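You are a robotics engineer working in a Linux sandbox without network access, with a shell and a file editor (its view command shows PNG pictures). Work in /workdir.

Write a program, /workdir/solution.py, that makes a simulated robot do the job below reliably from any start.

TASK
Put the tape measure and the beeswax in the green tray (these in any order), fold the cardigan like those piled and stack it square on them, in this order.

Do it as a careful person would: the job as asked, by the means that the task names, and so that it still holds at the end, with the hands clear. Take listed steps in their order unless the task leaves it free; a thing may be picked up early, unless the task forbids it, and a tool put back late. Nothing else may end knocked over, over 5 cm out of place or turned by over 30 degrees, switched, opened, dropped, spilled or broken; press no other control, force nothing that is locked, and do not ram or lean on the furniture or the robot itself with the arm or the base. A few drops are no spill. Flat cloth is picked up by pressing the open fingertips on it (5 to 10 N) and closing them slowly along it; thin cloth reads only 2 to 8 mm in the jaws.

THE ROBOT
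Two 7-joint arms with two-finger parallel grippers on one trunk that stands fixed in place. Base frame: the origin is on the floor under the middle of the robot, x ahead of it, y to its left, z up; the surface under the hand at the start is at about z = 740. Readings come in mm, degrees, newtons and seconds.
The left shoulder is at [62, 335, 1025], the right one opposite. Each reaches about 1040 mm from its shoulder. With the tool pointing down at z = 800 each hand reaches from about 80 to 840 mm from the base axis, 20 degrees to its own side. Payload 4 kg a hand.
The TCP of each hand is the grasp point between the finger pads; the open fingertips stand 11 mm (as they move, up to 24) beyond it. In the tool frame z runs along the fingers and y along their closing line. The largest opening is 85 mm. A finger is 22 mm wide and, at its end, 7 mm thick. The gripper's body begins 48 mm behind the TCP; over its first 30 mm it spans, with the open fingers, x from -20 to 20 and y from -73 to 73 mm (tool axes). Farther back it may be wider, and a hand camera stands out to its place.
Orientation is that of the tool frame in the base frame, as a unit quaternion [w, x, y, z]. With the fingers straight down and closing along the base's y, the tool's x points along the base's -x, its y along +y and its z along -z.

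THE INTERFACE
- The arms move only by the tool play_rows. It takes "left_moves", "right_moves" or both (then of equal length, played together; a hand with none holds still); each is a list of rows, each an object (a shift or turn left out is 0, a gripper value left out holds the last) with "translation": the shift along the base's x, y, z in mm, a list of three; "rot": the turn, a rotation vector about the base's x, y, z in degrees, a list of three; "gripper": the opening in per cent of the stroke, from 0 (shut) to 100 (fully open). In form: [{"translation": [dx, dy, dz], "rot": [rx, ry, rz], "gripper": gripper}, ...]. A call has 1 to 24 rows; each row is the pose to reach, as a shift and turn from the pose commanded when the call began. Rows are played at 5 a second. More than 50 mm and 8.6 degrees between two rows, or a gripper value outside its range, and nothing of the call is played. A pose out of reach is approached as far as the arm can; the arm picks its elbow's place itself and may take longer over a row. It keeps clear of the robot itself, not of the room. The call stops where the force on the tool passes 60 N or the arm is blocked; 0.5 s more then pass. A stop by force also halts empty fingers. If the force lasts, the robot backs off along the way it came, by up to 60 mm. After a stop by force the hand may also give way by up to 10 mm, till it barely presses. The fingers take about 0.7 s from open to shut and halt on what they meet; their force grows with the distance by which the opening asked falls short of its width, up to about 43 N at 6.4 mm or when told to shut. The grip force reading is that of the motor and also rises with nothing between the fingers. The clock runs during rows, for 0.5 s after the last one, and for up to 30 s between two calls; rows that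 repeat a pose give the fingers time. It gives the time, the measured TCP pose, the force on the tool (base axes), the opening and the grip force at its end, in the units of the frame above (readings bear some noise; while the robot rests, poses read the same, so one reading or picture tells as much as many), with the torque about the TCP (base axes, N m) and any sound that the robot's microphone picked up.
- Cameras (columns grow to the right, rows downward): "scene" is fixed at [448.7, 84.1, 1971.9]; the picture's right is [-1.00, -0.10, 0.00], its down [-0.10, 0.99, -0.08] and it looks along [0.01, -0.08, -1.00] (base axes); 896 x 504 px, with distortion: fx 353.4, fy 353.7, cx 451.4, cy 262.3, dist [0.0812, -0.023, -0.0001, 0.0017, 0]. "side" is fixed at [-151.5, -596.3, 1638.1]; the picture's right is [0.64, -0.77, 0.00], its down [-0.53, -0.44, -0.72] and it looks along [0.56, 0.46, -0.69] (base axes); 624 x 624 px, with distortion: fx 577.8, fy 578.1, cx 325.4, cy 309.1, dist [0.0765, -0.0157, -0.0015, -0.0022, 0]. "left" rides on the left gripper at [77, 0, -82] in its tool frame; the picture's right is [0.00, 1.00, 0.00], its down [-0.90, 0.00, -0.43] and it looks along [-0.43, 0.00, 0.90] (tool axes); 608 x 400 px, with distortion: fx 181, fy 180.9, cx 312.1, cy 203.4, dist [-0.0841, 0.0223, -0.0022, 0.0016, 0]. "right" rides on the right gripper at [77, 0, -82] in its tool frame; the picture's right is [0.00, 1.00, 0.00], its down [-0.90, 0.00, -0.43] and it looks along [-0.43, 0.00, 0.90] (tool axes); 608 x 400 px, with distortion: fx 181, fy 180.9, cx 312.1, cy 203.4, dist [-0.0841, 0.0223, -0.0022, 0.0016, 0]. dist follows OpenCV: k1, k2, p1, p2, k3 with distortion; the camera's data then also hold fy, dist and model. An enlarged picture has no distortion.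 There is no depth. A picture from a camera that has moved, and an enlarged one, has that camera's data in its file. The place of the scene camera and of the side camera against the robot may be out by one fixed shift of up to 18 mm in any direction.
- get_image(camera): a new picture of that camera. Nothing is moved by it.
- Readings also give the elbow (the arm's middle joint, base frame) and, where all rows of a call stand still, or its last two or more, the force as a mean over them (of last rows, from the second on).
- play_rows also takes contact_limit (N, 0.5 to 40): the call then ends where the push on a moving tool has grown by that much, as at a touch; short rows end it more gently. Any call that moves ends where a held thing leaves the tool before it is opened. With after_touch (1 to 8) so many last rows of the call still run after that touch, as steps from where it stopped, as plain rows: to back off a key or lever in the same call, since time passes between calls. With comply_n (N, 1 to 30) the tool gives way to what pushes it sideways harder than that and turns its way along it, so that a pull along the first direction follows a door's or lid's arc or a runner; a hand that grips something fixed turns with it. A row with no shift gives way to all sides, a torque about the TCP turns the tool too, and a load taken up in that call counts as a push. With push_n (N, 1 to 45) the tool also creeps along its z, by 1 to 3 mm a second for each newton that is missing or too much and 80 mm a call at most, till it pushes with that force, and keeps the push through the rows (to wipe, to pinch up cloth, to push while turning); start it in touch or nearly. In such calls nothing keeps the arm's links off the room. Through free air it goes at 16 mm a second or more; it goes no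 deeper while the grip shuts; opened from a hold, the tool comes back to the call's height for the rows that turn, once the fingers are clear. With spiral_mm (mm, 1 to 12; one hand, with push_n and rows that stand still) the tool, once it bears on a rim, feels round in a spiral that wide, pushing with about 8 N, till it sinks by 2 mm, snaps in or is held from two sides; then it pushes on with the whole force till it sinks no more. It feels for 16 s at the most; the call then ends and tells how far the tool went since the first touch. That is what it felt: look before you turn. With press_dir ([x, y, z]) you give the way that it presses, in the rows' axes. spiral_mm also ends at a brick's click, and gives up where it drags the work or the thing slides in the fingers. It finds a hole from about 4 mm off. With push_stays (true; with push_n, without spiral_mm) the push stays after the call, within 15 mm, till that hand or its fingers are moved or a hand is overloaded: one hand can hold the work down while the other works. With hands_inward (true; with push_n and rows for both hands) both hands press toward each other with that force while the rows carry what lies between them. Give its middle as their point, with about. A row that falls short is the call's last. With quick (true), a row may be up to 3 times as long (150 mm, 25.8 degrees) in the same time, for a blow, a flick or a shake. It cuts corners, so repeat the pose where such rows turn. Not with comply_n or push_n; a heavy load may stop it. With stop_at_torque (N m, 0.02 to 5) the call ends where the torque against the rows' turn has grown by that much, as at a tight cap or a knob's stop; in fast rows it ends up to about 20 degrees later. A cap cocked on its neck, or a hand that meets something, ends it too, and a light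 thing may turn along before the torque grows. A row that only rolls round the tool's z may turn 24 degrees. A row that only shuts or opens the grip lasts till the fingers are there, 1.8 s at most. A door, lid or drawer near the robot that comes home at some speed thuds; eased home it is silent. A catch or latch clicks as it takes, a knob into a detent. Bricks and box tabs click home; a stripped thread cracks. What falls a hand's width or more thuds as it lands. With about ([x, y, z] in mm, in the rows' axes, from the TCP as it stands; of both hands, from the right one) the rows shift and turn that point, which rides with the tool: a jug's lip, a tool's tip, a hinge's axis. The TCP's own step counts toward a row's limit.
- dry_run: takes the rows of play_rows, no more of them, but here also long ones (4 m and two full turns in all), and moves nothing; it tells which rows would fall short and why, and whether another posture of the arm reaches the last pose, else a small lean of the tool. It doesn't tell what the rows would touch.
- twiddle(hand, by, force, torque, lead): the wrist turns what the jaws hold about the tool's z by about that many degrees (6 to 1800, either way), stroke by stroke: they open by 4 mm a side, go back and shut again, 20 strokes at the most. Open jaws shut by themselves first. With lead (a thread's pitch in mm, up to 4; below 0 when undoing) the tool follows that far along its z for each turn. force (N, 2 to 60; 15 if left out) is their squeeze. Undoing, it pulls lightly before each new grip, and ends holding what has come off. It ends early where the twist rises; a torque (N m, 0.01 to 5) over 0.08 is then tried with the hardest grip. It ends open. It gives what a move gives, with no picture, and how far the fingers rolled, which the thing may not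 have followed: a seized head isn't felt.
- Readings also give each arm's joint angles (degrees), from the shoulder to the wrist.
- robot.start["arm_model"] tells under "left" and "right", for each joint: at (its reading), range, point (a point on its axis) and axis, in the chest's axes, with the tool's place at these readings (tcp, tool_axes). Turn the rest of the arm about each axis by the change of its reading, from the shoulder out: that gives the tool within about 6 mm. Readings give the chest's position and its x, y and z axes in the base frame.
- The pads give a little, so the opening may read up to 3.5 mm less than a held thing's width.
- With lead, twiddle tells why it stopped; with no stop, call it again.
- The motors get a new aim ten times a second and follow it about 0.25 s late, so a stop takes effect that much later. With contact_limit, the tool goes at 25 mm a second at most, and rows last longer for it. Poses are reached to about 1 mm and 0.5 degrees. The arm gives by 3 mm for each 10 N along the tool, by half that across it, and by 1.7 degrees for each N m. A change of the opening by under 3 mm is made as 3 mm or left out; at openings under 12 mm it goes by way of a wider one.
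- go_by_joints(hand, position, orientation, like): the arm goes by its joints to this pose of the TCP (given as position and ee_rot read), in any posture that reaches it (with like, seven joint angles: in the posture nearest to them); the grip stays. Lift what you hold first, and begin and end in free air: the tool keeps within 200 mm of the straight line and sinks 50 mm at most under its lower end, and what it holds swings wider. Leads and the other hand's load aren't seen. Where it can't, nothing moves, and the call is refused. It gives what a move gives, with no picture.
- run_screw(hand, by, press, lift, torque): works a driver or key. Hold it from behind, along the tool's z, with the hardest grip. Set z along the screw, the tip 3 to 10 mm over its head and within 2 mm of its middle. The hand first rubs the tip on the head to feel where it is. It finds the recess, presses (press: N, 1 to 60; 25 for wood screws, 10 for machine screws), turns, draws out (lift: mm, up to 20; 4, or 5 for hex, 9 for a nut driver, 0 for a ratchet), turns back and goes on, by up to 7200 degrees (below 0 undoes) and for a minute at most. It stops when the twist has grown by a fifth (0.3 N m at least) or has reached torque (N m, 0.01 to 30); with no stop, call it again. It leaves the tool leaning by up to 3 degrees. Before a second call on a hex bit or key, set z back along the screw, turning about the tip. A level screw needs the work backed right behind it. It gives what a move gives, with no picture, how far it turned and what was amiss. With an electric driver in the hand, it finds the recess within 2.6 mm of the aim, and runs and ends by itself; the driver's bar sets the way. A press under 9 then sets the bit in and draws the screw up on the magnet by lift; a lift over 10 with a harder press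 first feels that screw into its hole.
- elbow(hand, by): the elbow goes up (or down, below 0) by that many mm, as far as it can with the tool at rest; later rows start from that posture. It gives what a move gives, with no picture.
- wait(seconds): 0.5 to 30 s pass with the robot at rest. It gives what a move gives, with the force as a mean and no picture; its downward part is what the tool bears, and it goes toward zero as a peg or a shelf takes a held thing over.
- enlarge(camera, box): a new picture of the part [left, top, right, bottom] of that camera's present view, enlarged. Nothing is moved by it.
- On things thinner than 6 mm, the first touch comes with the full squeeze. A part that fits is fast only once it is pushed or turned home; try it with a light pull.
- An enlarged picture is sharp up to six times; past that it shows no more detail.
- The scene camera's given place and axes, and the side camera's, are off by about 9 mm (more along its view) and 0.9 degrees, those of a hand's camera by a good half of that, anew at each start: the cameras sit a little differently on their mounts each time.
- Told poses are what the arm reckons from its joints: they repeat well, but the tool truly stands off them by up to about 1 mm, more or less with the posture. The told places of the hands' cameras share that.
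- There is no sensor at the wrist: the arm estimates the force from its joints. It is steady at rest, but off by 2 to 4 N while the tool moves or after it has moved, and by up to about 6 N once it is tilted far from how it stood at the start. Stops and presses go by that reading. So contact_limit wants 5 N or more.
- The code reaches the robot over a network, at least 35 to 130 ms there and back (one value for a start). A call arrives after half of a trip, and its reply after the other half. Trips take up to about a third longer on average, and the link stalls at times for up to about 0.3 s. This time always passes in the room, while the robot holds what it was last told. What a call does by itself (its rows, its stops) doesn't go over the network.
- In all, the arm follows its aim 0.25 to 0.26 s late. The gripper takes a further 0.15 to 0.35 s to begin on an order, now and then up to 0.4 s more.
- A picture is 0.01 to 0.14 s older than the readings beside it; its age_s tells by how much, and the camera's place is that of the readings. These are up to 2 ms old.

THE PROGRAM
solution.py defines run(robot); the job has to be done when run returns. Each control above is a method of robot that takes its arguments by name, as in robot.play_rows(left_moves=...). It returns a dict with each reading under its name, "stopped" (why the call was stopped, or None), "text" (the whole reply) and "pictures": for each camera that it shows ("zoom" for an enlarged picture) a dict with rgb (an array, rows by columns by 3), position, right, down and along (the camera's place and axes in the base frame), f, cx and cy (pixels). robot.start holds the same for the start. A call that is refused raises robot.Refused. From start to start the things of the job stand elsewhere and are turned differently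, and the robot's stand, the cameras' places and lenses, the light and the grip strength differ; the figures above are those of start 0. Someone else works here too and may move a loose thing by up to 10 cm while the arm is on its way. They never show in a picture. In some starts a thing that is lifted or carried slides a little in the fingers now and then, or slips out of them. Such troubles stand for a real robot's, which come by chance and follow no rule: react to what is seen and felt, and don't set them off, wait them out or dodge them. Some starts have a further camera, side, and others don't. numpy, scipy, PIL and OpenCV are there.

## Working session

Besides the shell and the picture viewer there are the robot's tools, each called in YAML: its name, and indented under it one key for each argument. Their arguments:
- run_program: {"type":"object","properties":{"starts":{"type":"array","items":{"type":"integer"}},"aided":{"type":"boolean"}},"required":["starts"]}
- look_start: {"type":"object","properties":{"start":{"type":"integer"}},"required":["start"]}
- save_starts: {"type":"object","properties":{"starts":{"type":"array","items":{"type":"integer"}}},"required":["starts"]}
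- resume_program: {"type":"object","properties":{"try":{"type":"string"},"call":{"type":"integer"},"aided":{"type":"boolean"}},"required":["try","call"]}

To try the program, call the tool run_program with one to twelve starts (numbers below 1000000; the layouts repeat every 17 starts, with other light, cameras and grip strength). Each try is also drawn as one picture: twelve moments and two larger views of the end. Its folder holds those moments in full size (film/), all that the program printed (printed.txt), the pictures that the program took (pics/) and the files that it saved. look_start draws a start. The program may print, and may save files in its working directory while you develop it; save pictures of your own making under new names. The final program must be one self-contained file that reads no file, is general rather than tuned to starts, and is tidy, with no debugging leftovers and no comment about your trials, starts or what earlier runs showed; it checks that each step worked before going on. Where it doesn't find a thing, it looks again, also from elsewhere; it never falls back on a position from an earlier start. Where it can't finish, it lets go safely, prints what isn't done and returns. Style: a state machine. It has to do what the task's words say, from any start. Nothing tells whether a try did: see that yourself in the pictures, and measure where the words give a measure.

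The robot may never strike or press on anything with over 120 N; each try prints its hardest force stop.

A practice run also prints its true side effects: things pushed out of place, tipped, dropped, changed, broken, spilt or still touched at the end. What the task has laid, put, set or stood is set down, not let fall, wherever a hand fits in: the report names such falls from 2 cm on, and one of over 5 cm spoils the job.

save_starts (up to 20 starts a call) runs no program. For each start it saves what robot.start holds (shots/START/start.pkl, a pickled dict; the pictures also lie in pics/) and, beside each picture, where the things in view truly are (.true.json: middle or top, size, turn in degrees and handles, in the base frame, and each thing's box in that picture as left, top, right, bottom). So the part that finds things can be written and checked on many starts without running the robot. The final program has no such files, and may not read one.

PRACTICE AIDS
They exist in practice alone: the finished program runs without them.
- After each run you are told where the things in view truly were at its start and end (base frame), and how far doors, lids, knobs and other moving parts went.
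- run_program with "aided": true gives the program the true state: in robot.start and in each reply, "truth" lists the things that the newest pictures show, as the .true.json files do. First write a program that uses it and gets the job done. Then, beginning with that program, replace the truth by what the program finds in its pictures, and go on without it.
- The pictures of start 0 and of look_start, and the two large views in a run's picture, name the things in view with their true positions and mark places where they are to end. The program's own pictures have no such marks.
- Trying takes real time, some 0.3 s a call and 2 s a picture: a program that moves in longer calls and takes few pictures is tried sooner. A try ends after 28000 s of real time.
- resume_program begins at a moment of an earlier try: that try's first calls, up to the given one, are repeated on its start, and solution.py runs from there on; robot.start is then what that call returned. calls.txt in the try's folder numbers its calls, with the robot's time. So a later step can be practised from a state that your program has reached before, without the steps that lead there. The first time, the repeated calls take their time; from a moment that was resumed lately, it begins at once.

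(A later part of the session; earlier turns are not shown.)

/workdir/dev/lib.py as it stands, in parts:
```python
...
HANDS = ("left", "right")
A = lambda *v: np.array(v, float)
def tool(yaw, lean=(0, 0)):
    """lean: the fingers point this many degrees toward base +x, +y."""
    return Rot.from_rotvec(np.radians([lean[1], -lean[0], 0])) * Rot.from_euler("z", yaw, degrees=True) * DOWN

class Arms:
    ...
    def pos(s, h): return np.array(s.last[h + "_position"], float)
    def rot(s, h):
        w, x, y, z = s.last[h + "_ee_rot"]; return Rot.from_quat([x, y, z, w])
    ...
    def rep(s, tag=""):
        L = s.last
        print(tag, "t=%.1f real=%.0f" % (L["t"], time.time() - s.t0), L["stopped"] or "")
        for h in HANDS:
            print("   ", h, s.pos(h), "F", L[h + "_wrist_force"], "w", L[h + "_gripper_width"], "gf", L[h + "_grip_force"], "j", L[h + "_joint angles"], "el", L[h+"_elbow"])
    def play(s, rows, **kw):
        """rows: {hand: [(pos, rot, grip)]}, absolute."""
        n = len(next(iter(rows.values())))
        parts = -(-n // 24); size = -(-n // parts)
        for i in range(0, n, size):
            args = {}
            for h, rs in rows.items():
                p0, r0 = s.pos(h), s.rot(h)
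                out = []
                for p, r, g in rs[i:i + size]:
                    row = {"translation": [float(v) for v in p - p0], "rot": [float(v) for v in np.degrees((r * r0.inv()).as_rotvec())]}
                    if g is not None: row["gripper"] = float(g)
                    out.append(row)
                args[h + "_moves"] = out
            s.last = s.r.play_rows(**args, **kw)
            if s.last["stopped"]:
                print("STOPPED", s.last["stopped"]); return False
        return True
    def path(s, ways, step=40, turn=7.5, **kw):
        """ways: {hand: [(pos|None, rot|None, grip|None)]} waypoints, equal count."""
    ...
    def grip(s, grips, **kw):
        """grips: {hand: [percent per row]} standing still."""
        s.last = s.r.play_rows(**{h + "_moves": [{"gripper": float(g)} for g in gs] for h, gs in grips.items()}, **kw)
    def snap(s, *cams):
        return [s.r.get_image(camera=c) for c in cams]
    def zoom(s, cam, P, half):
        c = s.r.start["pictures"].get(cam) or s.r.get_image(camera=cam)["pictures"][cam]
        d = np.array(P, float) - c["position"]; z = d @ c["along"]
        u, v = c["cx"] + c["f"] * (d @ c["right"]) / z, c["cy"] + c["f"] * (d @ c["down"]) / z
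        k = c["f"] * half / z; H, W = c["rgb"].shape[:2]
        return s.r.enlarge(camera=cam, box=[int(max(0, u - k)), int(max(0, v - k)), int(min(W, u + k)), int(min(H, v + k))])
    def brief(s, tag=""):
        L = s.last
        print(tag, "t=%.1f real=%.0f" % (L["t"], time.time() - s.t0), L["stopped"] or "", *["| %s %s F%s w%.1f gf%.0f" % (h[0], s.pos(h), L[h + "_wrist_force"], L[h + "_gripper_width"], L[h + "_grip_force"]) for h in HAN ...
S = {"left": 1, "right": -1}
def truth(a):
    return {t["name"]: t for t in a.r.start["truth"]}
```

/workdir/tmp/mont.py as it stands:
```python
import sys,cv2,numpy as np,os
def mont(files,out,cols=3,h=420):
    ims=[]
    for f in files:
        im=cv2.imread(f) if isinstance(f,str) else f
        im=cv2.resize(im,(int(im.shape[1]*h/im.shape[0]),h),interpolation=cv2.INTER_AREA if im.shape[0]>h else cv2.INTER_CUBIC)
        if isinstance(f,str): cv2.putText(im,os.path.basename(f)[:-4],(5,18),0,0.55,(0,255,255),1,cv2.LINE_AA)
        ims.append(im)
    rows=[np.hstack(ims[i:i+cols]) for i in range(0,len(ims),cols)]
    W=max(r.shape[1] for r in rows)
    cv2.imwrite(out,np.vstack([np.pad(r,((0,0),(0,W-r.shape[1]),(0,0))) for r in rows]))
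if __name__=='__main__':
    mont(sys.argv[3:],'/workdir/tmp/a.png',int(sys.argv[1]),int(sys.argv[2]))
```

View /workdir/tmp/a.png

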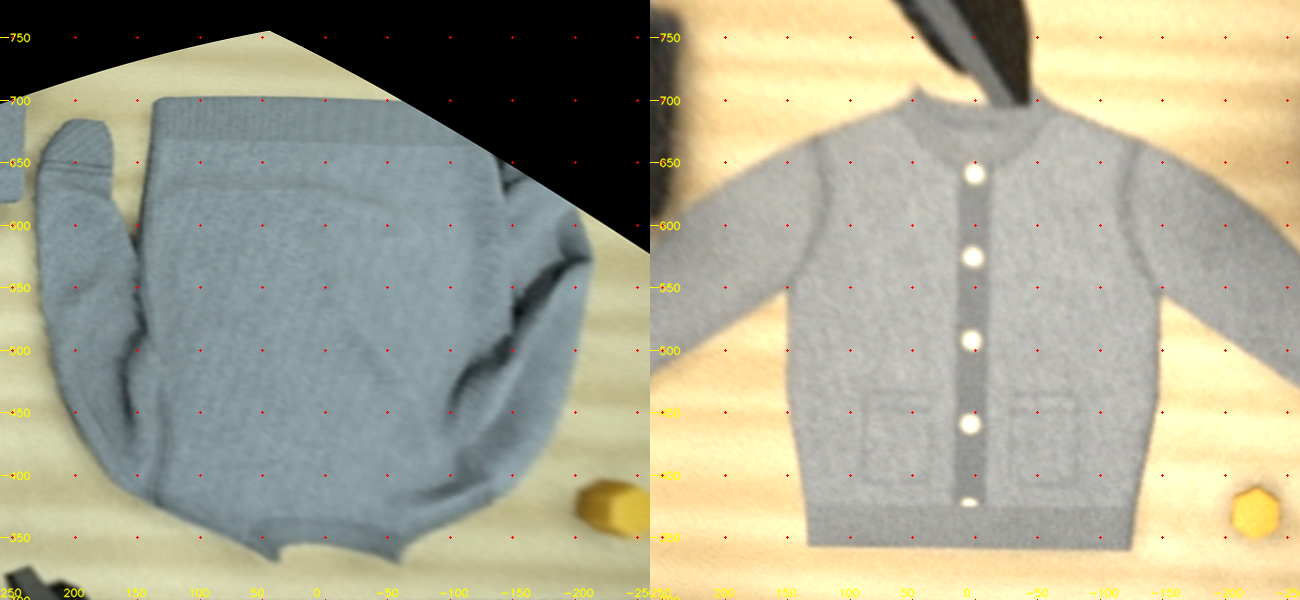

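```bash
cd /workdir; cat >> dev/lib.py <<'EOF'
def pinch(a, shifts, start=40, n=6, force=7):
    """shifts: {hand: xy shift of the TCP while the jaws close}."""
    rows = {}
    for h, d in shifts.items():
        d = A(d[0], d[1], 0)
        rs = [{"gripper": float(start)}] * 2
        for i in range(1, n + 1):
            rs.append({"translation": [float(x) for x in d * i / n], "gripper": float(start * (1 - i / n))})
        rs += [dict(rs[-1])] * 2
        rows[h + "_moves"] = rs
    a.last = a.r.play_rows(**rows, push_n=force)
def arc(p0, p1, height, r0, r1, n):
    out = []
    rv = (r1 * r0.inv()).as_rotvec()
    for i in range(1, n + 1):
        t = i / n
        p = p0 + (p1 - p0) * (1 - np.cos(np.pi * t)) / 2 + A(0, 0, height * np.sin(np.pi * t))
        out.append((p, Rot.from_rotvec(rv * t) * r0, None))
    return out
EOF
cat > dev/e3.py <<'EOF'
def run(robot):
    a = Arms(robot)
    GL = A(660, 133, 767); GR = A(450, -160, 769)
    a.path({"left": [(GL + A(0, 0, 60), tool(180), 40), (GL, None, None)], "right": [(GR + A(0, 0, 60), tool(-180), 40), (GR, None, None)]}, step=48, turn=8); a.brief("above")
    a.snap("left", "right")
    pinch(a, {"left": (0, -12), "right": (0, 12)}); a.brief("shut")
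    a.snap("left", "right")
    p = a.pos("right")
    a.play({"right": arc(p, A(450, -8, 782), 55, tool(-180), tool(-180, (0, -30)), 10)}); a.brief("right over")
    a.snap("side")
    a.grip({"right": [35]})
    a.path({"right": [(a.pos("right") + A(0, 20, 35), None, None), (A(480, -150, 1000), tool(-180), None)]}, step=48, turn=8)
    a.zoom("side", (540, 10, 745), 230)
    p = a.pos("left")
    a.play({"left": arc(p, A(660, 62, 778), 22, tool(180), tool(180, (0, 30)), 7)}); a.brief("left over")
    a.snap("left")
    a.grip({"left": [35]})
    a.path({"left": [(a.pos("left") + A(0, -20, 35), None, None), (A(560, 100, 980), tool(180), None)]}, step=48, turn=8); a.brief("away")
    a.snap("left", "right")
    a.zoom("side", (540, 10, 745), 230)
EOF
cat dev/lib.py dev/e3.py > solution.py
```

```text
(no output)
```

resume_program:
  try: "003_start4"
  call: 15
  aided: true

```text
start 4: the program ran to its end; ended at 60 s after 20 calls; force stops 0; side effects: none; picture: runs/004_start4/film.png
truly, at the start (base frame, mm): tape measure middle [373.0, -330.0, 751.0], turned 28.0 degrees; green tray top [674.0, -358.0, 745.0], turned 12.0 degrees; beeswax middle [370.0, -221.0, 750.0], turned 85.0 degrees; grey cardigan middle [524.0, 10.0, 742.0], its own corners (two of the hem, then the upper outer ends) [[428.0, 365.0, 746.0], [418.0, -342.0, 746.0], [663.0, -156.0, 741.0], [668.0, 172.0, 741.0]], the middle of its top edge [707.0, 8.0, 742.0], 100% lying open; folded cardigan middle [690.0, 333.0, 778.0], turned -89.0 degrees; folded cardigan middle [696.0, 341.0, 753.0], turned -91.0 degrees; green tray middle [674.0, -358.0, 752.0], turned 12.0 degrees
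truly, at the end (base frame, mm): tape measure middle [373.0, -330.0, 751.0], turned 28.0 degrees; green tray top [674.0, -358.0, 745.0], turned 12.0 degrees; beeswax middle [370.0, -221.0, 750.0], turned 85.0 degrees; grey cardigan middle [526.0, 16.0, 747.0], its own corners (two of the hem, then the upper outer ends) [[674.0, 176.0, 745.0], [633.0, -165.0, 746.0], [402.0, -124.0, 768.0], [396.0, 170.0, 749.0]], the middle of its top edge [343.0, 13.0, 742.0], 79% lying open; folded cardigan middle [690.0, 333.0, 778.0], turned -89.0 degrees; folded cardigan middle [696.0, 341.0, 753.0], turned -91.0 degrees; green tray middle [674.0, -358.0, 752.0], turned 12.0 degrees; small neck band middle [850.0, 297.0, 742.0], its own corners [[815.0, 218.0, 741.0], [881.0, 217.0, 741.0], [884.0, 218.0, 742.0], [818.0, 218.0, 743.0]], 56% lying open
above t=36.6 real=4  | l [660.7 131.7 767.1] F[0.8, 0.0, 0.6] w33.6 gf0 | r [ 450.  -159.9  768.5] F[0.1, 0.6, -0.4] w34.1 gf0
shut t=39.9 real=26  | l [661.8 120.4 765.7] F[0.0, 0.5, 7.5] w3.1 gf30 | r [ 451.2 -146.7  766.9] F[-1.0, -0.7, 9.0] w4.3 gf9
right over t=41.7 real=42  | l [661.8 120.4 765.7] F[-0.2, 0.3, 7.6] w3.1 gf30 | r [449.  -81.9 824.6] F[-1.4, -1.1, -1.6] w4.1 gf7
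left over t=50.1 real=99  | l [658.7  64.6 781.7] F[2.5, 0.3, -0.1] w3.1 gf30 | r [449.2 -82.1 824.5] F[-0.8, -1.3, -1.8] w30.0 gf0
away t=59.4 real=114  | l [559.6 100.8 979.2] F[1.1, -0.2, -0.7] w30.0 gf0 | r [449.2 -82.4 824.5] F[-0.8, -0.7, -1.9] w30.0 gf0
```

```bash
cd /workdir/runs/004_start4; cat calls.txt | tr '\n' ';'; ls pics/*.png | xargs -n1 basename | tr '\n' ' '; python3 /workdir/tmp/mont.py 3 420 $(ls pics/*side.png | tail -1) $(ls pics/*zoom.png) $(ls pics/*left.png | tail -3)
```

```text
1 4.6 s play_rows;2 9.2 s play_rows;3 9.2 s get_image;4 16.8 s play_rows;5 16.9 s get_image;6 20.9 s play_rows;7 21.0 s get_image;8 25.8 s play_rows;9 25.9 s get_image;10 27.3 s play_rows;11 33.6 s play_rows;12 33.7 s get_image;13 33.8 s get_image;14 33.9 s get_image;15 34.0 s enlarge;16 36.6 s play_rows;17 36.7 s get_image;18 36.8 s get_image;19 39.9 s play_rows;20 40.0 s get_image;21 40.1 s get_image;22 41.7 s play_rows;23 41.8 s get_image;24 43.2 s play_rows;25 44.0 s play_rows;26 44.1 s get_image;27 44.2 s enlarge;28 50.1 s play_rows;29 50.2 s get_image;30 51.6 s play_rows;31 59.4 s play_rows;32 59.5 s get_image;33 59.6 s get_image;34 59.7 s get_image;35 59.8 s enlarge;020_zoom.png 022_left.png 023_right.png 026_left.png 027_right.png 029_side.png 032_side.png 033_zoom.png 036_left.png 040_left.png 041_right.png 042_side.png 043_zoom.png 
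```

View /workdir/tmp/a.png

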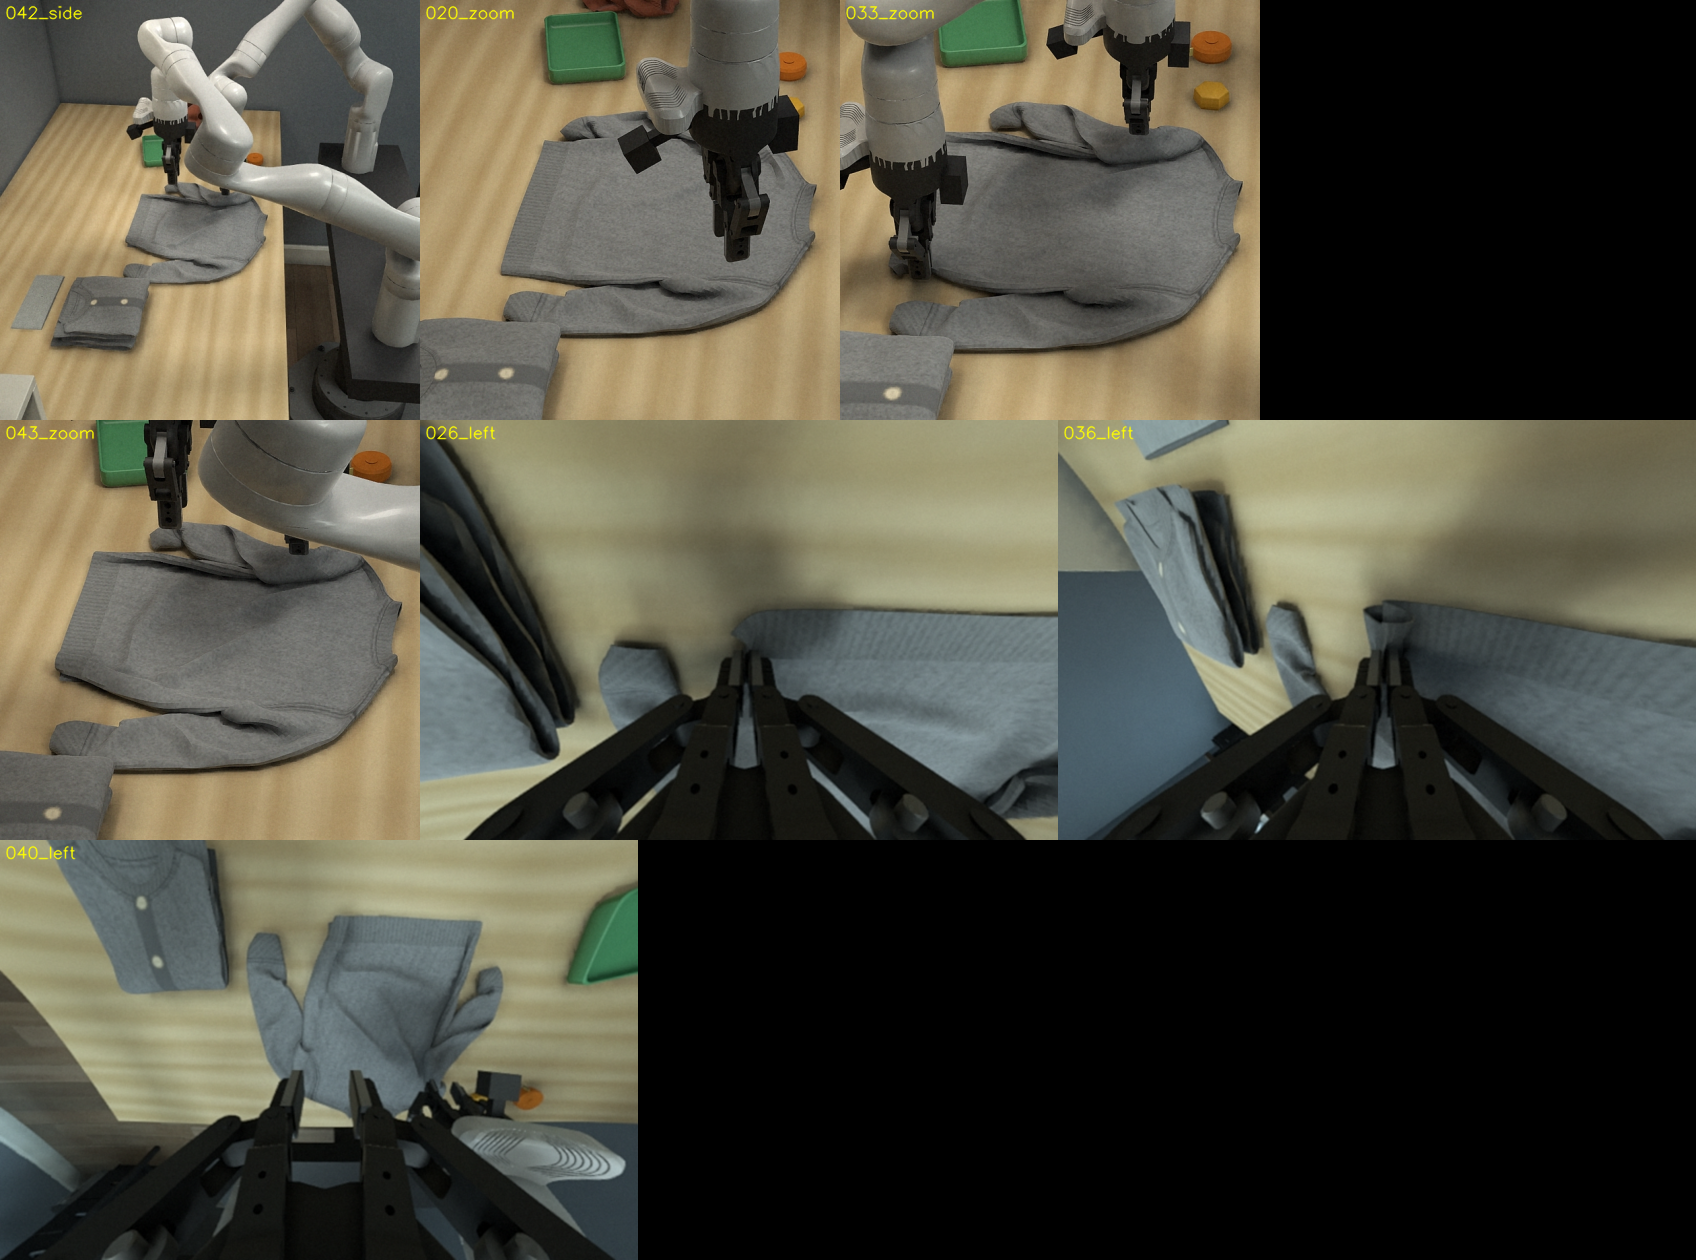

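```bash
cd /workdir; python3 - <<'EOF'
s=open('dev/lib.py').read()
s=s.replace('''            if s.last["stopped"]:
''','''            for h, rs in rows.items():
                p, r, g = rs[i:i + size][-1]
                if np.linalg.norm(p - s.pos(h)) > 8 or (r * s.rot(h).inv()).magnitude() > 0.08:
                    print("MISSED", h, p, s.pos(h), s.last[h + "_joint angles"], [l for l in s.last["text"].split("\\n") if not l.startswith(("left_", "right_", "chest", "t:"))])
            if s.last["stopped"]:
''')
s+='''
def frame(a):
    c = truth(a)["grey cardigan"]
    neck, cen = np.array(c["neck"]), np.array(c["centre"])
    u = (neck - cen); u[2] = 0; u /= np.linalg.norm(u)
    return neck, u, A(-u[1], u[0], 0), np.degrees(np.arctan2(u[1], u[0]))
def flip(a, V=125, xn=350, y0=10):
    neck, u, v, ang = frame(a)
    du = -(V - 48) * 0.45 - 15
    G = {h: neck + du * u + S[h] * V * v for h in HANDS}
    a.path({h: [(G[h] + A(-100, S[h] * 60, 250), tool(S[h] * 90), 60), (G[h] + A(0, S[h] * 60, 200), tool(S[h] * 200 + ang), 60), (G[h] + A(0, 0, 100), tool(S[h] * 270 + ang), 60), (G[h] + A(0, 0, 24), None, None)] for h in HANDS})
    pinch(a, {h: -10 * u for h in HANDS}, start=60); a.brief("shut")
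    W = lambda h, x, z: A(x, y0 + S[h] * V, z)
    xh = xn + 420
    a.path({h: [(a.pos(h) + A(-10, 0, 40), None, None), (W(h, 600, 1000), tool(S[h] * 270, (20, 0)), None), (W(h, xh + 10, 1125), tool(S[h] * 270, (40, 0)), None), (None, None, None), (None, None, None)] for h in HANDS}, step=35); a.brief("lift")
    a.path({h: [(W(h, xh - 40, 1080), None, None), (W(h, xh - 200, 930), tool(S[h] * 270, (30, 0)), None), (W(h, xh - 350, 795), tool(S[h] * 270, (10, 0)), None), (W(h, xh - 375, 772), None, None)] for h in HANDS}, step=28); a.rep("laid")
    a.grip({h: [35] for h in HANDS})
    a.path({h: [(a.pos(h) + A(-20, 0, 40), None, None), (A(500, y0 + S[h] * 170, 1000), tool(S[h] * 180), None)] for h in HANDS}, step=48, turn=8.4); a.rep("away")
def show(a, *cams):
    a.snap(*cams)
'''
open('dev/lib.py','w').write(s)
EOF
cat > dev/e4.py <<'EOF'
def park(a, h):
    a.path({h: [(A(480, 10 + S[h] * 300, 1000), tool(S[h] * 180), None)]}, step=48, turn=8.4)
def overfold(a, h, x, v0, v1, height, lean, z0=767, start=40):
    s = S[h]; G = A(x, 10 + s * v0, z0)
    a.path({h: [(G + A(0, 0, 60), tool(s * 180), start), (G, None, None)]}, step=48, turn=8.4)
    pinch(a, {h: (0, -s * start * 0.3)}, start=start); a.brief("shut")
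    a.play({h: arc(a.pos(h), A(x, 10 + s * v1, 780), height, tool(s * 180), tool(s * 180, (0, s * lean)), 10)}); a.brief("over")
    a.snap(h)
    a.grip({h: [35]})
    a.path({h: [(a.pos(h) + A(0, -s * 15, 35), None, None), (A(520, 10 + s * 60, 1000), tool(s * 180), None)]}, step=48, turn=8.4)
    a.snap(h); park(a, h)
def run(robot):
    a = Arms(robot)
    var = {8: 4, 26: 1, 25: 15, 15: 13, -4: 7}[int(frame(a)[0][1])]
    if var == 4:
        flip(a); a.snap("left"); park(a, "right")
        overfold(a, "left", 680, 122, -15, 60, 15)
        overfold(a, "right", 680, 122, -15, 60, 15)
    if var == 7:
        flip(a); a.snap("left")
        G = {h: A(675, 10 + S[h] * 122, 767) for h in HANDS}
        a.path({h: [(G[h] + A(0, 0, 60), tool(S[h] * 180), 40), (G[h], None, None)] for h in HANDS}, step=48, turn=8.4)
        pinch(a, {h: (0, -S[h] * 12) for h in HANDS}); a.brief("shut")
        a.play({h: arc(a.pos(h), A(675, 10 + S[h] * 14, 780), 45, tool(S[h] * 180), tool(S[h] * 180, (0, -S[h] * 48)), 12) for h in HANDS}); a.rep("over")
        a.snap("left", "side")
        a.grip({h: [22] for h in HANDS})
        a.path({h: [(a.pos(h) + A(0, S[h] * 25, 50), None, None), (A(500, 10 + S[h] * 170, 1000), tool(S[h] * 180), None)] for h in HANDS}, step=48, turn=8.4)
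        a.snap("left")
    if var == 1:
        flip(a, V=140); a.snap("left"); park(a, "right")
        overfold(a, "left", 470, 185, -5, 80, 15, z0=769, start=50)
        overfold(a, "right", 470, 185, -5, 80, 15, z0=769, start=50)
    if var in (13, 15):
        neck, u, v, ang = frame(a)
        V = 88
        def R(h, roll, spin):
            return tool(S[h] * 180, (0, -S[h] * roll)) * Rot.from_euler("z", S[h] * spin * SG, degrees=True)
        # the top end of the ridge (+x) has to turn up
        SG = 1
        if (R("left", 90, 90).apply([1, 0, 0]))[2] < 0: SG = -1
        for h in HANDS:
            G = neck - 42 * u + S[h] * V * v
            o = "right" if h == "left" else "left"
            if h == "left": a.path({"right": [(A(520, -300, 1000), tool(-100), None), (None, tool(-180), None)]}, step=48, turn=8.4)
            a.path({h: [(G + A(-100, S[h] * 60, 200), tool(S[h] * 100), 60), (G + A(0, 0, 80), tool(S[h] * 180 + ang), 60), (G + A(0, 0, 24), None, None)]}, step=48, turn=8.4)
            pinch(a, {h: -S[h] * 23 * v}, start=60); a.brief("shut")
            if h == "left": a.path({h: [(a.pos(h) + A(0, 12, 6), R(h, 35, 0), None)]})
        D = 82
        W = lambda h, x, z: A(x, 10 + S[h] * D, z)
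        a.path({h: [(W(h, 650, 810), R(h, 40, 0), None), (W(h, 600, 950), R(h, 80, 45), None), (W(h, 640, 1135), R(h, 90, 90), None), (None, None, None), (None, None, None)] for h in HANDS}, step=35); a.rep("hang")
        a.snap("side", "scene", "left")
        if var == 13:
            a.path({h: [(W(h, 690, 1130), None, None), (W(h, 650, 1080), None, None), (W(h, 500, 930), R(h, 80, 130), None), (W(h, 350, 800), R(h, 55, 170), None), (W(h, 335, 785), None, None)] for h in HANDS}, step=28); a.rep("laid")
        else:
            a.path({h: [(W(h, 340, 1130), None, None), (W(h, 380, 1080), None, None), (W(h, 530, 930), R(h, 80, 50), None), (W(h, 680, 800), R(h, 55, 10), None), (W(h, 695, 785), None, None)] for h in HANDS}, step=28); a.rep("laid")
        a.snap("side")
        a.grip({h: [25] for h in HANDS})
        a.path({h: [(a.pos(h) + A(0, S[h] * 40, 40), None, None), (A(500, 10 + S[h] * 170, 1000), R(h, 20, 90 if var == 13 else 0), None), (None, tool(S[h] * 180), None)] for h in HANDS}, step=48, turn=8.4)
        a.snap("left")
    a.snap("side")
EOF
cat dev/lib.py dev/e4.py > solution.py
```

```text
(no output)
```

run_program:
  starts: [4,7,1,13,15]
  aided: true

```text
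start 4: the program ran to its end; ended at 56 s after 26 calls; force stops 0; side effects: none; picture: runs/005_start4/film.png
truly, at the start (base frame, mm): tape measure middle [373.0, -330.0, 751.0], turned 28.0 degrees; green tray top [674.0, -358.0, 745.0], turned 12.0 degrees; beeswax middle [370.0, -221.0, 750.0], turned 85.0 degrees; grey cardigan middle [524.0, 10.0, 742.0], its own corners (two of the hem, then the upper outer ends) [[428.0, 365.0, 746.0], [418.0, -342.0, 746.0], [663.0, -156.0, 741.0], [668.0, 172.0, 741.0]], the middle of its top edge [707.0, 8.0, 742.0], 100% lying open; folded cardigan middle [690.0, 333.0, 778.0], turned -89.0 degrees; folded cardigan middle [696.0, 341.0, 753.0], turned -91.0 degrees; green tray middle [674.0, -358.0, 752.0], turned 12.0 degrees
truly, at the end (base frame, mm): tape measure middle [373.0, -330.0, 751.0], turned 28.0 degrees; green tray top [674.0, -358.0, 745.0], turned 12.0 degrees; beeswax middle [370.0, -221.0, 750.0], turned 85.0 degrees; grey cardigan middle [533.0, 14.0, 747.0], its own corners (two of the hem, then the upper outer ends) [[672.0, 167.0, 745.0], [659.0, -127.0, 745.0], [411.0, -138.0, 752.0], [438.0, 163.0, 756.0]], the middle of its top edge [449.0, 4.0, 748.0], 62% lying open; folded cardigan middle [690.0, 333.0, 778.0], turned -89.0 degrees; green tray middle [674.0, -358.0, 752.0], turned 12.0 degrees; folded cardigan middle [696.0, 341.0, 753.0], turned -91.0 degrees; orange shorts middle [625.0, -545.0, 782.0], its own corners (two of the hem, then the upper outer ends) [[577.0, -517.0, 741.0], [611.0, -601.0, 741.0], [663.0, -569.0, 744.0], [662.0, -520.0, 741.0]], the middle of its top edge [699.0, -525.0, 742.0], 19% lying open
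7 real=100  | l [ 778.9  136.3 1120.9] F[-0.2, -2.6, 0.2] w3.1 gf30 | r [ 778.9 -115.8 1118.7] F[-1.2, 1.3, -1.7] w3.6 gf30
laid t=20.5 real=177 
    left [395.3 134.5 772.9] F [2.2, -1.1, 1.8] w 3.1 gf 29.6 j [53.1, 35.6, 24.8, 127.0, -36.6, 13.9, -88.4] el [213.0, 136.0, 1365.1]
    right [ 395.4 -115.2  772.4] F [1.1, 0.2, 1.2] w 3.6 gf 30.2 j [49.5, 35.3, 16.6, 124.8, -15.1, 13.0, -112.1] el [223.0, -148.0, 1367.0]
away t=24.9 real=205 
    left [ 500.9  180.6 1000.6] F [0.2, 1.0, -0.4] w 29.3 gf 0.0 j [30.8, 23.5, 18.1, 86.0, -7.5, 71.3, -11.3] el [209.1, 248.0, 1410.1]
    right [ 500.3 -160.6 1000. ] F [-0.9, 0.3, -2.0] w 29.5 gf 0.1 j [18.7, 24.5, -3.6, 83.8, 1.8, 71.8, -22.5] el [226.9, -279.2, 1408.0]
shut t=31.0 real=242  | l [681.5 120.2 765.9] F[0.1, 2.3, 7.5] w2.9 gf30 | r [ 480.1 -289.6  999.9] F[-0.4, -1.0, -2.9] w29.5 gf0
MISSED left [680.  -5. 780.] [676.2   2.4 800.6] [33.3, 82.7, 26.2, 2.0, -14.7, 101.9, -30.7] ['left hand out of reach, approached as far as the arm can: row 9 (row 9: joint 4 at its end (1 is at the shoulder); short by 10.0 mm and 1.0 degrees)', "left joints allow a turn about the tool's z of: [200.0, -140.0]"]
over t=34.1 real=274  | l [676.2   2.4 800.6] F[1.7, 0.4, -0.4] w2.9 gf30 | r [ 480.3 -289.5  999.8] F[-0.6, -1.0, -2.6] w29.5 gf0
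MISSED left [ 520.   70. 1000.] [674.9  -0.1 809.4] [33.6, 81.9, 26.7, 2.3, -15.2, 102.3, -30.8] ['left hand out of reach, approached as far as the arm can: row 1 (row 1: joint 4 at its end (1 is at the shoulder); short by 29.0 mm and 0.0 degrees)', "left joints allow a turn about the tool's z of: [200.0, -140.0]"]
shut t=46.4 real=325  | l [480.8 309.7 999.4] F[0.4, 0.4, 0.2] w29.5 gf0 | r [ 681.7 -100.5  766.3] F[-0.8, -3.3, 6.8] w2.4 gf30
MISSED right [680.  25. 780.] [677.3  -1.7 819.1] [31.9, 80.8, 7.6, 3.3, 1.2, 101.5, -30.2] ['right hand out of reach, approached as far as the arm can: row 8 (row 8: joint 4 at its end (1 is at the shoulder); short by 19.0 mm and 2.0 degrees)', "right joints allow a turn about the tool's z of: [140.0, -200.0]"]
over t=49.0 real=355  | l [481.  309.7 999.3] F[0.6, 0.6, 0.0] w29.5 gf0 | r [677.3  -1.7 819.1] F[-0.7, 0.0, -0.5] w2.4 gf30
MISSED right [ 520.  -50. 1000.] [676.2   1.6 827.8] [32.2, 80.4, 9.7, 2.4, -0.9, 102.5, -30.3] ['right hand out of reach, approached as far as the arm can: row 1 (row 1: joint 4 at its end (1 is at the shoulder); short by 29.0 mm and 0.0 degrees)', "right joints allow a turn about the tool's z of: [140.0, -200.0]"]

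start 7: the program ran to its end; ended at 44 s after 17 calls; force stops 0; side effects: none; picture: runs/005_start7/film.png
truly, at the start (base frame, mm): tape measure middle [331.0, -291.0, 751.0], turned -13.0 degrees; green tray top [672.0, -317.0, 745.0], turned -4.0 degrees; beeswax middle [395.0, -208.0, 750.0], turned 93.0 degrees; grey cardigan middle [524.0, 11.0, 742.0], its own corners (two of the hem, then the upper outer ends) [[451.0, 371.0, 746.0], [395.0, -333.0, 746.0], [652.0, -164.0, 741.0], [678.0, 163.0, 741.0]], the middle of its top edge [707.0, -4.0, 742.0], 100% lying open; green tray middle [672.0, -317.0, 752.0], turned -4.0 degrees; folded cardigan middle [690.0, 334.0, 779.0], turned -89.0 degrees; orange shorts middle [625.0, -544.0, 782.0], its own corners (two of the hem, then the upper outer ends) [[577.0, -517.0, 741.0], [612.0, -601.0, 741.0], [663.0, -569.0, 744.0], [662.0, -519.0, 741.0]], the middle of its top edge [699.0, -525.0, 742.0], 19% lying open
truly, at the end (base frame, mm): tape measure middle [331.0, -291.0, 751.0], turned -13.0 degrees; green tray top [672.0, -317.0, 745.0], turned -4.0 degrees; beeswax middle [395.0, -208.0, 750.0], turned 93.0 degrees; grey cardigan middle [538.0, 11.0, 747.0], its own corners (two of the hem, then the upper outer ends) [[683.0, 163.0, 745.0], [666.0, -113.0, 745.0], [414.0, -133.0, 749.0], [438.0, 161.0, 756.0]], the middle of its top edge [437.0, 3.0, 746.0], 65% lying open; folded cardigan middle [691.0, 333.0, 778.0], turned -88.0 degrees; green tray middle [672.0, -317.0, 752.0], turned -4.0 degrees; folded cardigan middle [696.0, 340.0, 753.0], turned -91.0 degrees
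shut t=13.2 real=64  | l [659.5 125.7 766.4] F[2.0, -1.1, 7.0] w5.3 gf4 | r [ 637.5 -123.6  765.8] F[-1.6, -0.3, 7.3] w6.8 gf2
lift t=17.9 real=115  | l [ 778.2  135.  1119.6] F[2.2, -0.9, 1.1] w4.7 gf4 | r [ 779.3 -115.6 1120.6] F[2.4, 0.4, -0.6] w3.7 gf24
laid t=22.9 real=195 
    left [394.5 134.6 772.3] F [2.2, -2.1, 2.8] w 5.3 gf 3.7 j [43.3, 34.3, 11.7, 126.4, -4.7, 11.7, -119.8] el [237.0, 170.9, 1372.1]
    right [ 395.6 -115.4  772.6] F [0.7, 0.6, 0.7] w 3.7 gf 23.8 j [46.3, 35.0, 12.8, 124.5, -7.0, 12.9, -119.9] el [230.9, -158.9, 1369.0]
away t=27.3 real=230 
    left [500.2 180.1 999.5] F [2.4, -0.2, -1.5] w 30.1 gf 0.0 j [9.4, 24.2, -13.6, 85.2, 5.6, 71.1, -23.3] el [230.2, 308.0, 1408.8]
    right [ 499.5 -159.8  999.5] F [0.5, -1.1, 1.3] w 29.4 gf 0.0 j [15.0, 24.6, -9.0, 84.1, 3.9, 71.5, -24.2] el [230.1, -290.0, 1408.1]
shut t=32.1 real=266  | l [676.2 120.9 766.1] F[2.6, 1.6, 7.5] w3.7 gf24 | r [ 676.5 -100.4  766. ] F[-1.8, -2.2, 7.2] w3.1 gf24
MISSED left [675.  24. 780.] [677.1  31.7 773.4] [-10.5, 73.9, -40.6, 63.7, -12.2, 45.8, 6.1] ["left joints allow a turn about the tool's z of: [210.0, -210.0]", "right joints allow a turn about the tool's z of: [200.0, -210.0]"]
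MISSED right [675.  -4. 780.] [676.9 -12.2 774.2] [-7.9, 73.2, -38.2, 63.6, -16.0, 44.8, 7.4] ["left joints allow a turn about the tool's z of: [210.0, -210.0]", "right joints allow a turn about the tool's z of: [200.0, -210.0]"]
over t=35.0 real=303 
    left [677.1  31.7 773.4] F [2.2, 7.6, -0.2] w 3.1 gf 23.9 j [-10.5, 73.9, -40.6, 63.7, -12.2, 45.8, 6.1] el [455.1, 409.8, 1145.1]
    right [676.9 -12.2 774.2] F [-1.2, -10.8, 3.4] w 3.1 gf 23.9 j [-7.9, 73.2, -38.2, 63.6, -16.0, 44.8, 7.4] el [456.9, -392.0, 1150.0]

start 1: the program ran to its end; ended at 52 s after 26 calls; force stops 0; side effects: none; picture: runs/005_start1/film.png
truly, at the start (base frame, mm): tape measure middle [382.0, -326.0, 751.0], turned 42.0 degrees; green tray top [655.0, -370.0, 745.0], turned 2.0 degrees; beeswax middle [390.0, -212.0, 750.0], turned 82.0 degrees; grey cardigan middle [524.0, 10.0, 742.0], its own corners (two of the hem, then the upper outer ends) [[392.0, 352.0, 746.0], [455.0, -351.0, 746.0], [680.0, -141.0, 741.0], [650.0, 186.0, 741.0]], the middle of its top edge [706.0, 26.0, 742.0], 100% lying open; folded cardigan middle [690.0, 334.0, 778.0], turned -89.0 degrees; folded cardigan middle [696.0, 342.0, 753.0], turned -91.0 degrees; green tray middle [655.0, -370.0, 752.0], turned 2.0 degrees
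truly, at the end (base frame, mm): tape measure middle [382.0, -326.0, 751.0], turned 42.0 degrees; green tray top [655.0, -370.0, 745.0], turned 2.0 degrees; beeswax middle [390.0, -212.0, 750.0], turned 82.0 degrees; grey cardigan middle [510.0, 9.0, 750.0], its own corners (two of the hem, then the upper outer ends) [[589.0, 149.0, 745.0], [590.0, -128.0, 745.0], [393.0, -12.0, 761.0], [386.0, 26.0, 766.0]], the middle of its top edge [446.0, 11.0, 745.0], 47% lying open; folded cardigan middle [690.0, 334.0, 778.0], turned -89.0 degrees; green tray middle [655.0, -370.0, 752.0], turned 2.0 degrees; folded cardigan middle [696.0, 342.0, 753.0], turned -91.0 degrees; orange shorts middle [625.0, -544.0, 782.0], its own corners (two of the hem, then the upper outer ends) [[577.0, -517.0, 741.0], [612.0, -601.0, 741.0], [663.0, -569.0, 744.0], [662.0, -519.0, 741.0]], the middle of its top edge [699.0, -525.0, 742.0], 19% lying open
shut t=11.9 real=56  | l [628.2 158.5 766.3] F[-2.4, -0.2, 7.2] w3.6 gf22 | r [ 653.4 -117.8  765.6] F[-1.9, 0.0, 6.8] w3.6 gf22
lift t=16.0 real=101  | l [ 779.4  150.9 1119.9] F[-0.8, 1.2, -0.9] w3.6 gf22 | r [ 778.7 -130.5 1120.9] F[-5.2, 0.4, 0.7] w3.6 gf22
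laid t=20.8 real=173 
    left [394.7 150.2 772.1] F [2.8, 0.4, -0.3] w 3.6 gf 22.1 j [49.7, 34.9, 22.8, 128.6, -36.0, 12.0, -87.0] el [220.9, 149.1, 1369.1]
    right [ 394.5 -130.6  771.9] F [-0.6, -0.5, -0.3] w 3.6 gf 21.6 j [48.5, 34.9, 18.1, 126.7, -23.4, 11.9, -101.9] el [225.0, -152.0, 1368.9]
away t=25.0 real=203 
    left [500.6 180.9 999.8] F [0.4, 3.2, -1.3] w 29.5 gf 0.0 j [30.1, 23.8, 17.2, 85.5, -7.1, 71.9, -11.7] el [212.1, 249.0, 1409.0]
    right [ 500.5 -160.6  999.5] F [-1.7, -0.1, -0.4] w 29.5 gf 0.0 j [25.2, 24.2, 6.1, 84.3, -2.3, 71.6, -18.5] el [218.9, -260.9, 1408.1]
shut t=31.2 real=246  | l [471.2 178.4 766.3] F[-0.5, -0.4, 7.8] w5.8 gf6 | r [ 479.8 -289.8 1000.1] F[-2.9, -0.3, 0.1] w29.5 gf0
over t=33.8 real=276  | l [468.3   5.9 775.5] F[-0.6, 2.4, -1.1] w3.6 gf21 | r [ 479.9 -289.7 1000.1] F[-3.2, -0.3, 0.1] w29.5 gf0
shut t=44.2 real=350  | l [479.7 310.2 999.6] F[-0.7, 1.1, 0.8] w29.5 gf0 | r [ 470.5 -160.3  765.9] F[-1.5, -2.0, 7.8] w5.8 gf4
over t=46.8 real=389  | l [479.7 310.3 999.6] F[-0.5, 0.5, 0.5] w29.5 gf0 | r [469.9  15.6 777.2] F[-3.7, -0.8, 1.5] w5.0 gf3

start 13: the program ran to its end; ended at 37 s after 16 calls; force stops 0; side effects: none; picture: runs/005_start13/film.png
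truly, at the start (base frame, mm): tape measure middle [392.0, -325.0, 751.0], turned 84.0 degrees; green tray top [684.0, -369.0, 745.0], turned -6.0 degrees; beeswax middle [405.0, -225.0, 750.0], turned 77.0 degrees; grey cardigan middle [524.0, 10.0, 742.0], its own corners (two of the hem, then the upper outer ends) [[414.0, 360.0, 746.0], [432.0, -346.0, 746.0], [670.0, -151.0, 741.0], [661.0, 178.0, 741.0]], the middle of its top edge [707.0, 15.0, 742.0], 100% lying open; green tray middle [684.0, -369.0, 752.0], turned -6.0 degrees; orange shorts middle [625.0, -544.0, 782.0], its own corners (two of the hem, then the upper outer ends) [[577.0, -517.0, 741.0], [612.0, -601.0, 741.0], [663.0, -569.0, 744.0], [662.0, -519.0, 741.0]], the middle of its top edge [699.0, -525.0, 742.0], 19% lying open; folded cardigan middle [690.0, 334.0, 778.0], turned -89.0 degrees
truly, at the end (base frame, mm): tape measure middle [392.0, -325.0, 751.0], turned 84.0 degrees; green tray top [684.0, -369.0, 745.0], turned -6.0 degrees; beeswax middle [405.0, -225.0, 750.0], turned 77.0 degrees; grey cardigan middle [541.0, 10.0, 757.0], its own corners (two of the hem, then the upper outer ends) [[652.0, 42.0, 743.0], [660.0, -26.0, 744.0], [433.0, -45.0, 776.0], [467.0, 92.0, 788.0]], the middle of its top edge [394.0, -27.0, 744.0], 29% lying open; folded cardigan middle [690.0, 334.0, 778.0], turned -89.0 degrees; folded cardigan middle [696.0, 342.0, 753.0], turned -91.0 degrees; green tray middle [684.0, -369.0, 752.0], turned -6.0 degrees
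e tool's z of: [90.0, -360.0]", "right joints allow a turn about the tool's z of: [360.0, -90.0]", 'the right forearm leant on something, up to 61 N', 'hardest press of base, trunk or arm so far: 56 N', 'stops so far: 1', 'stopped in row 17 (right hand): the arm was blocked (forearm on something outside); the commanded pose is now the measured one']
MISSED right [335. -72. 785.] [467.7 -55.4 901.9] [-46.0, 99.3, -88.7, 110.4, 41.7, 32.0, 108.3] ["left joints allow a turn about the tool's z of: [90.0, -360.0]", "right joints allow a turn about the tool's z of: [360.0, -90.0]", 'the right forearm leant on something, up to 61 N', 'hardest press of base, trunk or arm so far: 56 N', 'stops so far: 1', 'stopped in row 17 (right hand): the arm was blocked (forearm on something outside); the commanded pose is now the measured one']
STOPPED stopped in row 17 (right hand): the arm was blocked (forearm on something outside); the commanded pose is now the measured one
laid t=34.3 real=351 stopped in row 17 (right hand): the arm was blocked (forearm on something outside); the commanded pose is now the measured one
    left [468.5  93.  902.7] F [-0.6, 3.4, 3.4] w 3.9 gf 37.3 j [-50.9, 93.9, -83.2, 110.2, 25.8, 32.5, 123.6] el [317.1, 663.0, 1003.1]
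    right [467.7 -55.4 901.9] F [-1.8, -0.1, -2.8] w 4.7 gf 4.6 j [-46.0, 99.3, -88.7, 110.4, 41.7, 32.0, 108.3] el [340.9, -637.0, 963.0]
MISSED left [ 500.  180. 1000.] [468.3 107.  916.2] [-52.6, 92.8, -84.7, 109.9, 24.9, 34.9, 123.1] ["left joints allow a turn about the tool's z of: [90.0, -360.0]", "right joints allow a turn about the tool's z of: [360.0, -90.0]", 'the right forearm leant on something, up to 25 N', 'hardest press of base, trunk or arm so far: 56 N', 'stops so far: 2', 'stopped in row 2 (right hand): the arm was blocked (forearm on something outside); the commanded pose is now the measured one']
MISSED right [ 500. -160. 1000.] [467.4 -66.2 915.3] [-47.3, 98.3, -90.2, 110.5, 40.5, 33.8, 108.0] ["left joints allow a turn about the tool's z of: [90.0, -360.0]", "right joints allow a turn about the tool's z of: [360.0, -90.0]", 'the right forearm leant on something, up to 25 N', 'hardest press of base, trunk or arm so far: 56 N', 'stops so far: 2', 'stopped in row 2 (right hand): the arm was blocked (forearm on something outside); the commanded pose is now the measured one']
STOPPED stopped in row 2 (right hand): the arm was blocked (forearm on something outside); the commanded pose is now the measured one

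start 15: the program ran to its end; ended at 36 s after 17 calls; force stops 0; side effects: none; picture: runs/005_start15/film.png
truly, at the start (base frame, mm): tape measure middle [351.0, -333.0, 751.0], turned 62.0 degrees; green tray top [679.0, -369.0, 745.0], turned -6.0 degrees; beeswax middle [394.0, -223.0, 750.0], turned 106.0 degrees; grey cardigan middle [524.0, 10.0, 742.0], its own corners (two of the hem, then the upper outer ends) [[394.0, 353.0, 746.0], [452.0, -351.0, 746.0], [678.0, -142.0, 741.0], [651.0, 185.0, 741.0]], the middle of its top edge [707.0, 25.0, 742.0], 100% lying open; folded cardigan middle [690.0, 334.0, 778.0], turned -89.0 degrees; folded cardigan middle [696.0, 342.0, 753.0], turned -91.0 degrees
truly, at the end (base frame, mm): tape measure middle [351.0, -333.0, 751.0], turned 62.0 degrees; green tray top [679.0, -369.0, 745.0], turned -6.0 degrees; beeswax middle [394.0, -223.0, 750.0], turned 106.0 degrees; grey cardigan middle [482.0, 37.0, 763.0], its own corners (two of the hem, then the upper outer ends) [[478.0, 68.0, 741.0], [484.0, -6.0, 742.0], [482.0, -18.0, 798.0], [514.0, 120.0, 741.0]], the middle of its top edge [525.0, 52.0, 751.0], 19% lying open
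, 35.4, 101.7] ["left joints allow a turn about the tool's z of: [160.0, -310.0]", "right joints allow a turn about the tool's z of: [310.0, -160.0]", 'the right upper arm leant on something, up to 61 N', 'hardest press of base, trunk or arm so far: 60 N', 'stops so far: 1', 'stopped in row 8 (right hand): the arm was blocked (upper arm on something outside); the commanded pose is now the measured one']
MISSED right [ 417.5  -72.  1042.5] [ 451.9  -43.4 1130.3] [-47.4, 74.0, -92.0, 111.1, -22.2, 28.8, 97.7] ["left joints allow a turn about the tool's z of: [160.0, -310.0]", "right joints allow a turn about the tool's z of: [310.0, -160.0]", 'the right upper arm leant on something, up to 61 N', 'hardest press of base, trunk or arm so far: 60 N', 'stops so far: 1', 'stopped in row 8 (right hand): the arm was blocked (upper arm on something outside); the commanded pose is now the measured one']
STOPPED stopped in row 8 (right hand): the arm was blocked (upper arm on something outside); the commanded pose is now the measured one
laid t=32.1 real=318 stopped in row 8 (right hand): the arm was blocked (upper arm on something outside); the commanded pose is now the measured one
    left [ 462.2   91.4 1132.2] F [0.9, -0.9, 1.1] w 3.6 gf 38.2 j [-53.9, 72.1, -89.5, 110.2, -26.3, 35.4, 101.7] el [285.0, 659.1, 1160.1]
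    right [ 451.9  -43.4 1130.3] F [-1.9, -0.1, 2.4] w 4.0 gf 11.8 j [-47.4, 74.0, -92.0, 111.1, -22.2, 28.8, 97.7] el [324.1, -634.0, 1147.0]
MISSED left [ 500.  180. 1000.] [ 462.   109.9 1151.1] [-56.6, 70.0, -90.7, 108.5, -26.4, 39.3, 99.2] ["left joints allow a turn about the tool's z of: [160.0, -310.0]", "right joints allow a turn about the tool's z of: [310.0, -160.0]", 'the right upper arm leant on something, up to 42 N', 'hardest press of base, trunk or arm so far: 60 N', 'stops so far: 2', 'stopped in row 3 (right hand): the arm was blocked; the commanded pose is now the measured one']
MISSED right [ 500. -160. 1000.] [ 450.   -45.7 1149.8] [-47.9, 72.1, -93.4, 110.0, -23.2, 30.4, 95.6] ["left joints allow a turn about the tool's z of: [160.0, -310.0]", "right joints allow a turn about the tool's z of: [310.0, -160.0]", 'the right upper arm leant on something, up to 42 N', 'hardest press of base, trunk or arm so far: 60 N', 'stops so far: 2', 'stopped in row 3 (right hand): the arm was blocked; the commanded pose is now the measured one']
STOPPED stopped in row 3 (right hand): the arm was blocked; the commanded pose is now the measured one
```

```bash
cd /workdir/runs; python3 /workdir/tmp/mont.py 3 380 $(ls 005_start7/pics/*left.png | tail -3) $(ls 005_start1/pics/*left.png | tail -2) $(ls 005_start1/pics/*right.png | tail -1) $(ls 005_start4/pics/*right.png | tail -1) $(ls 005_start13/pics/*side.png | tail -3 | head -2) 
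```

```text
(no output)
```

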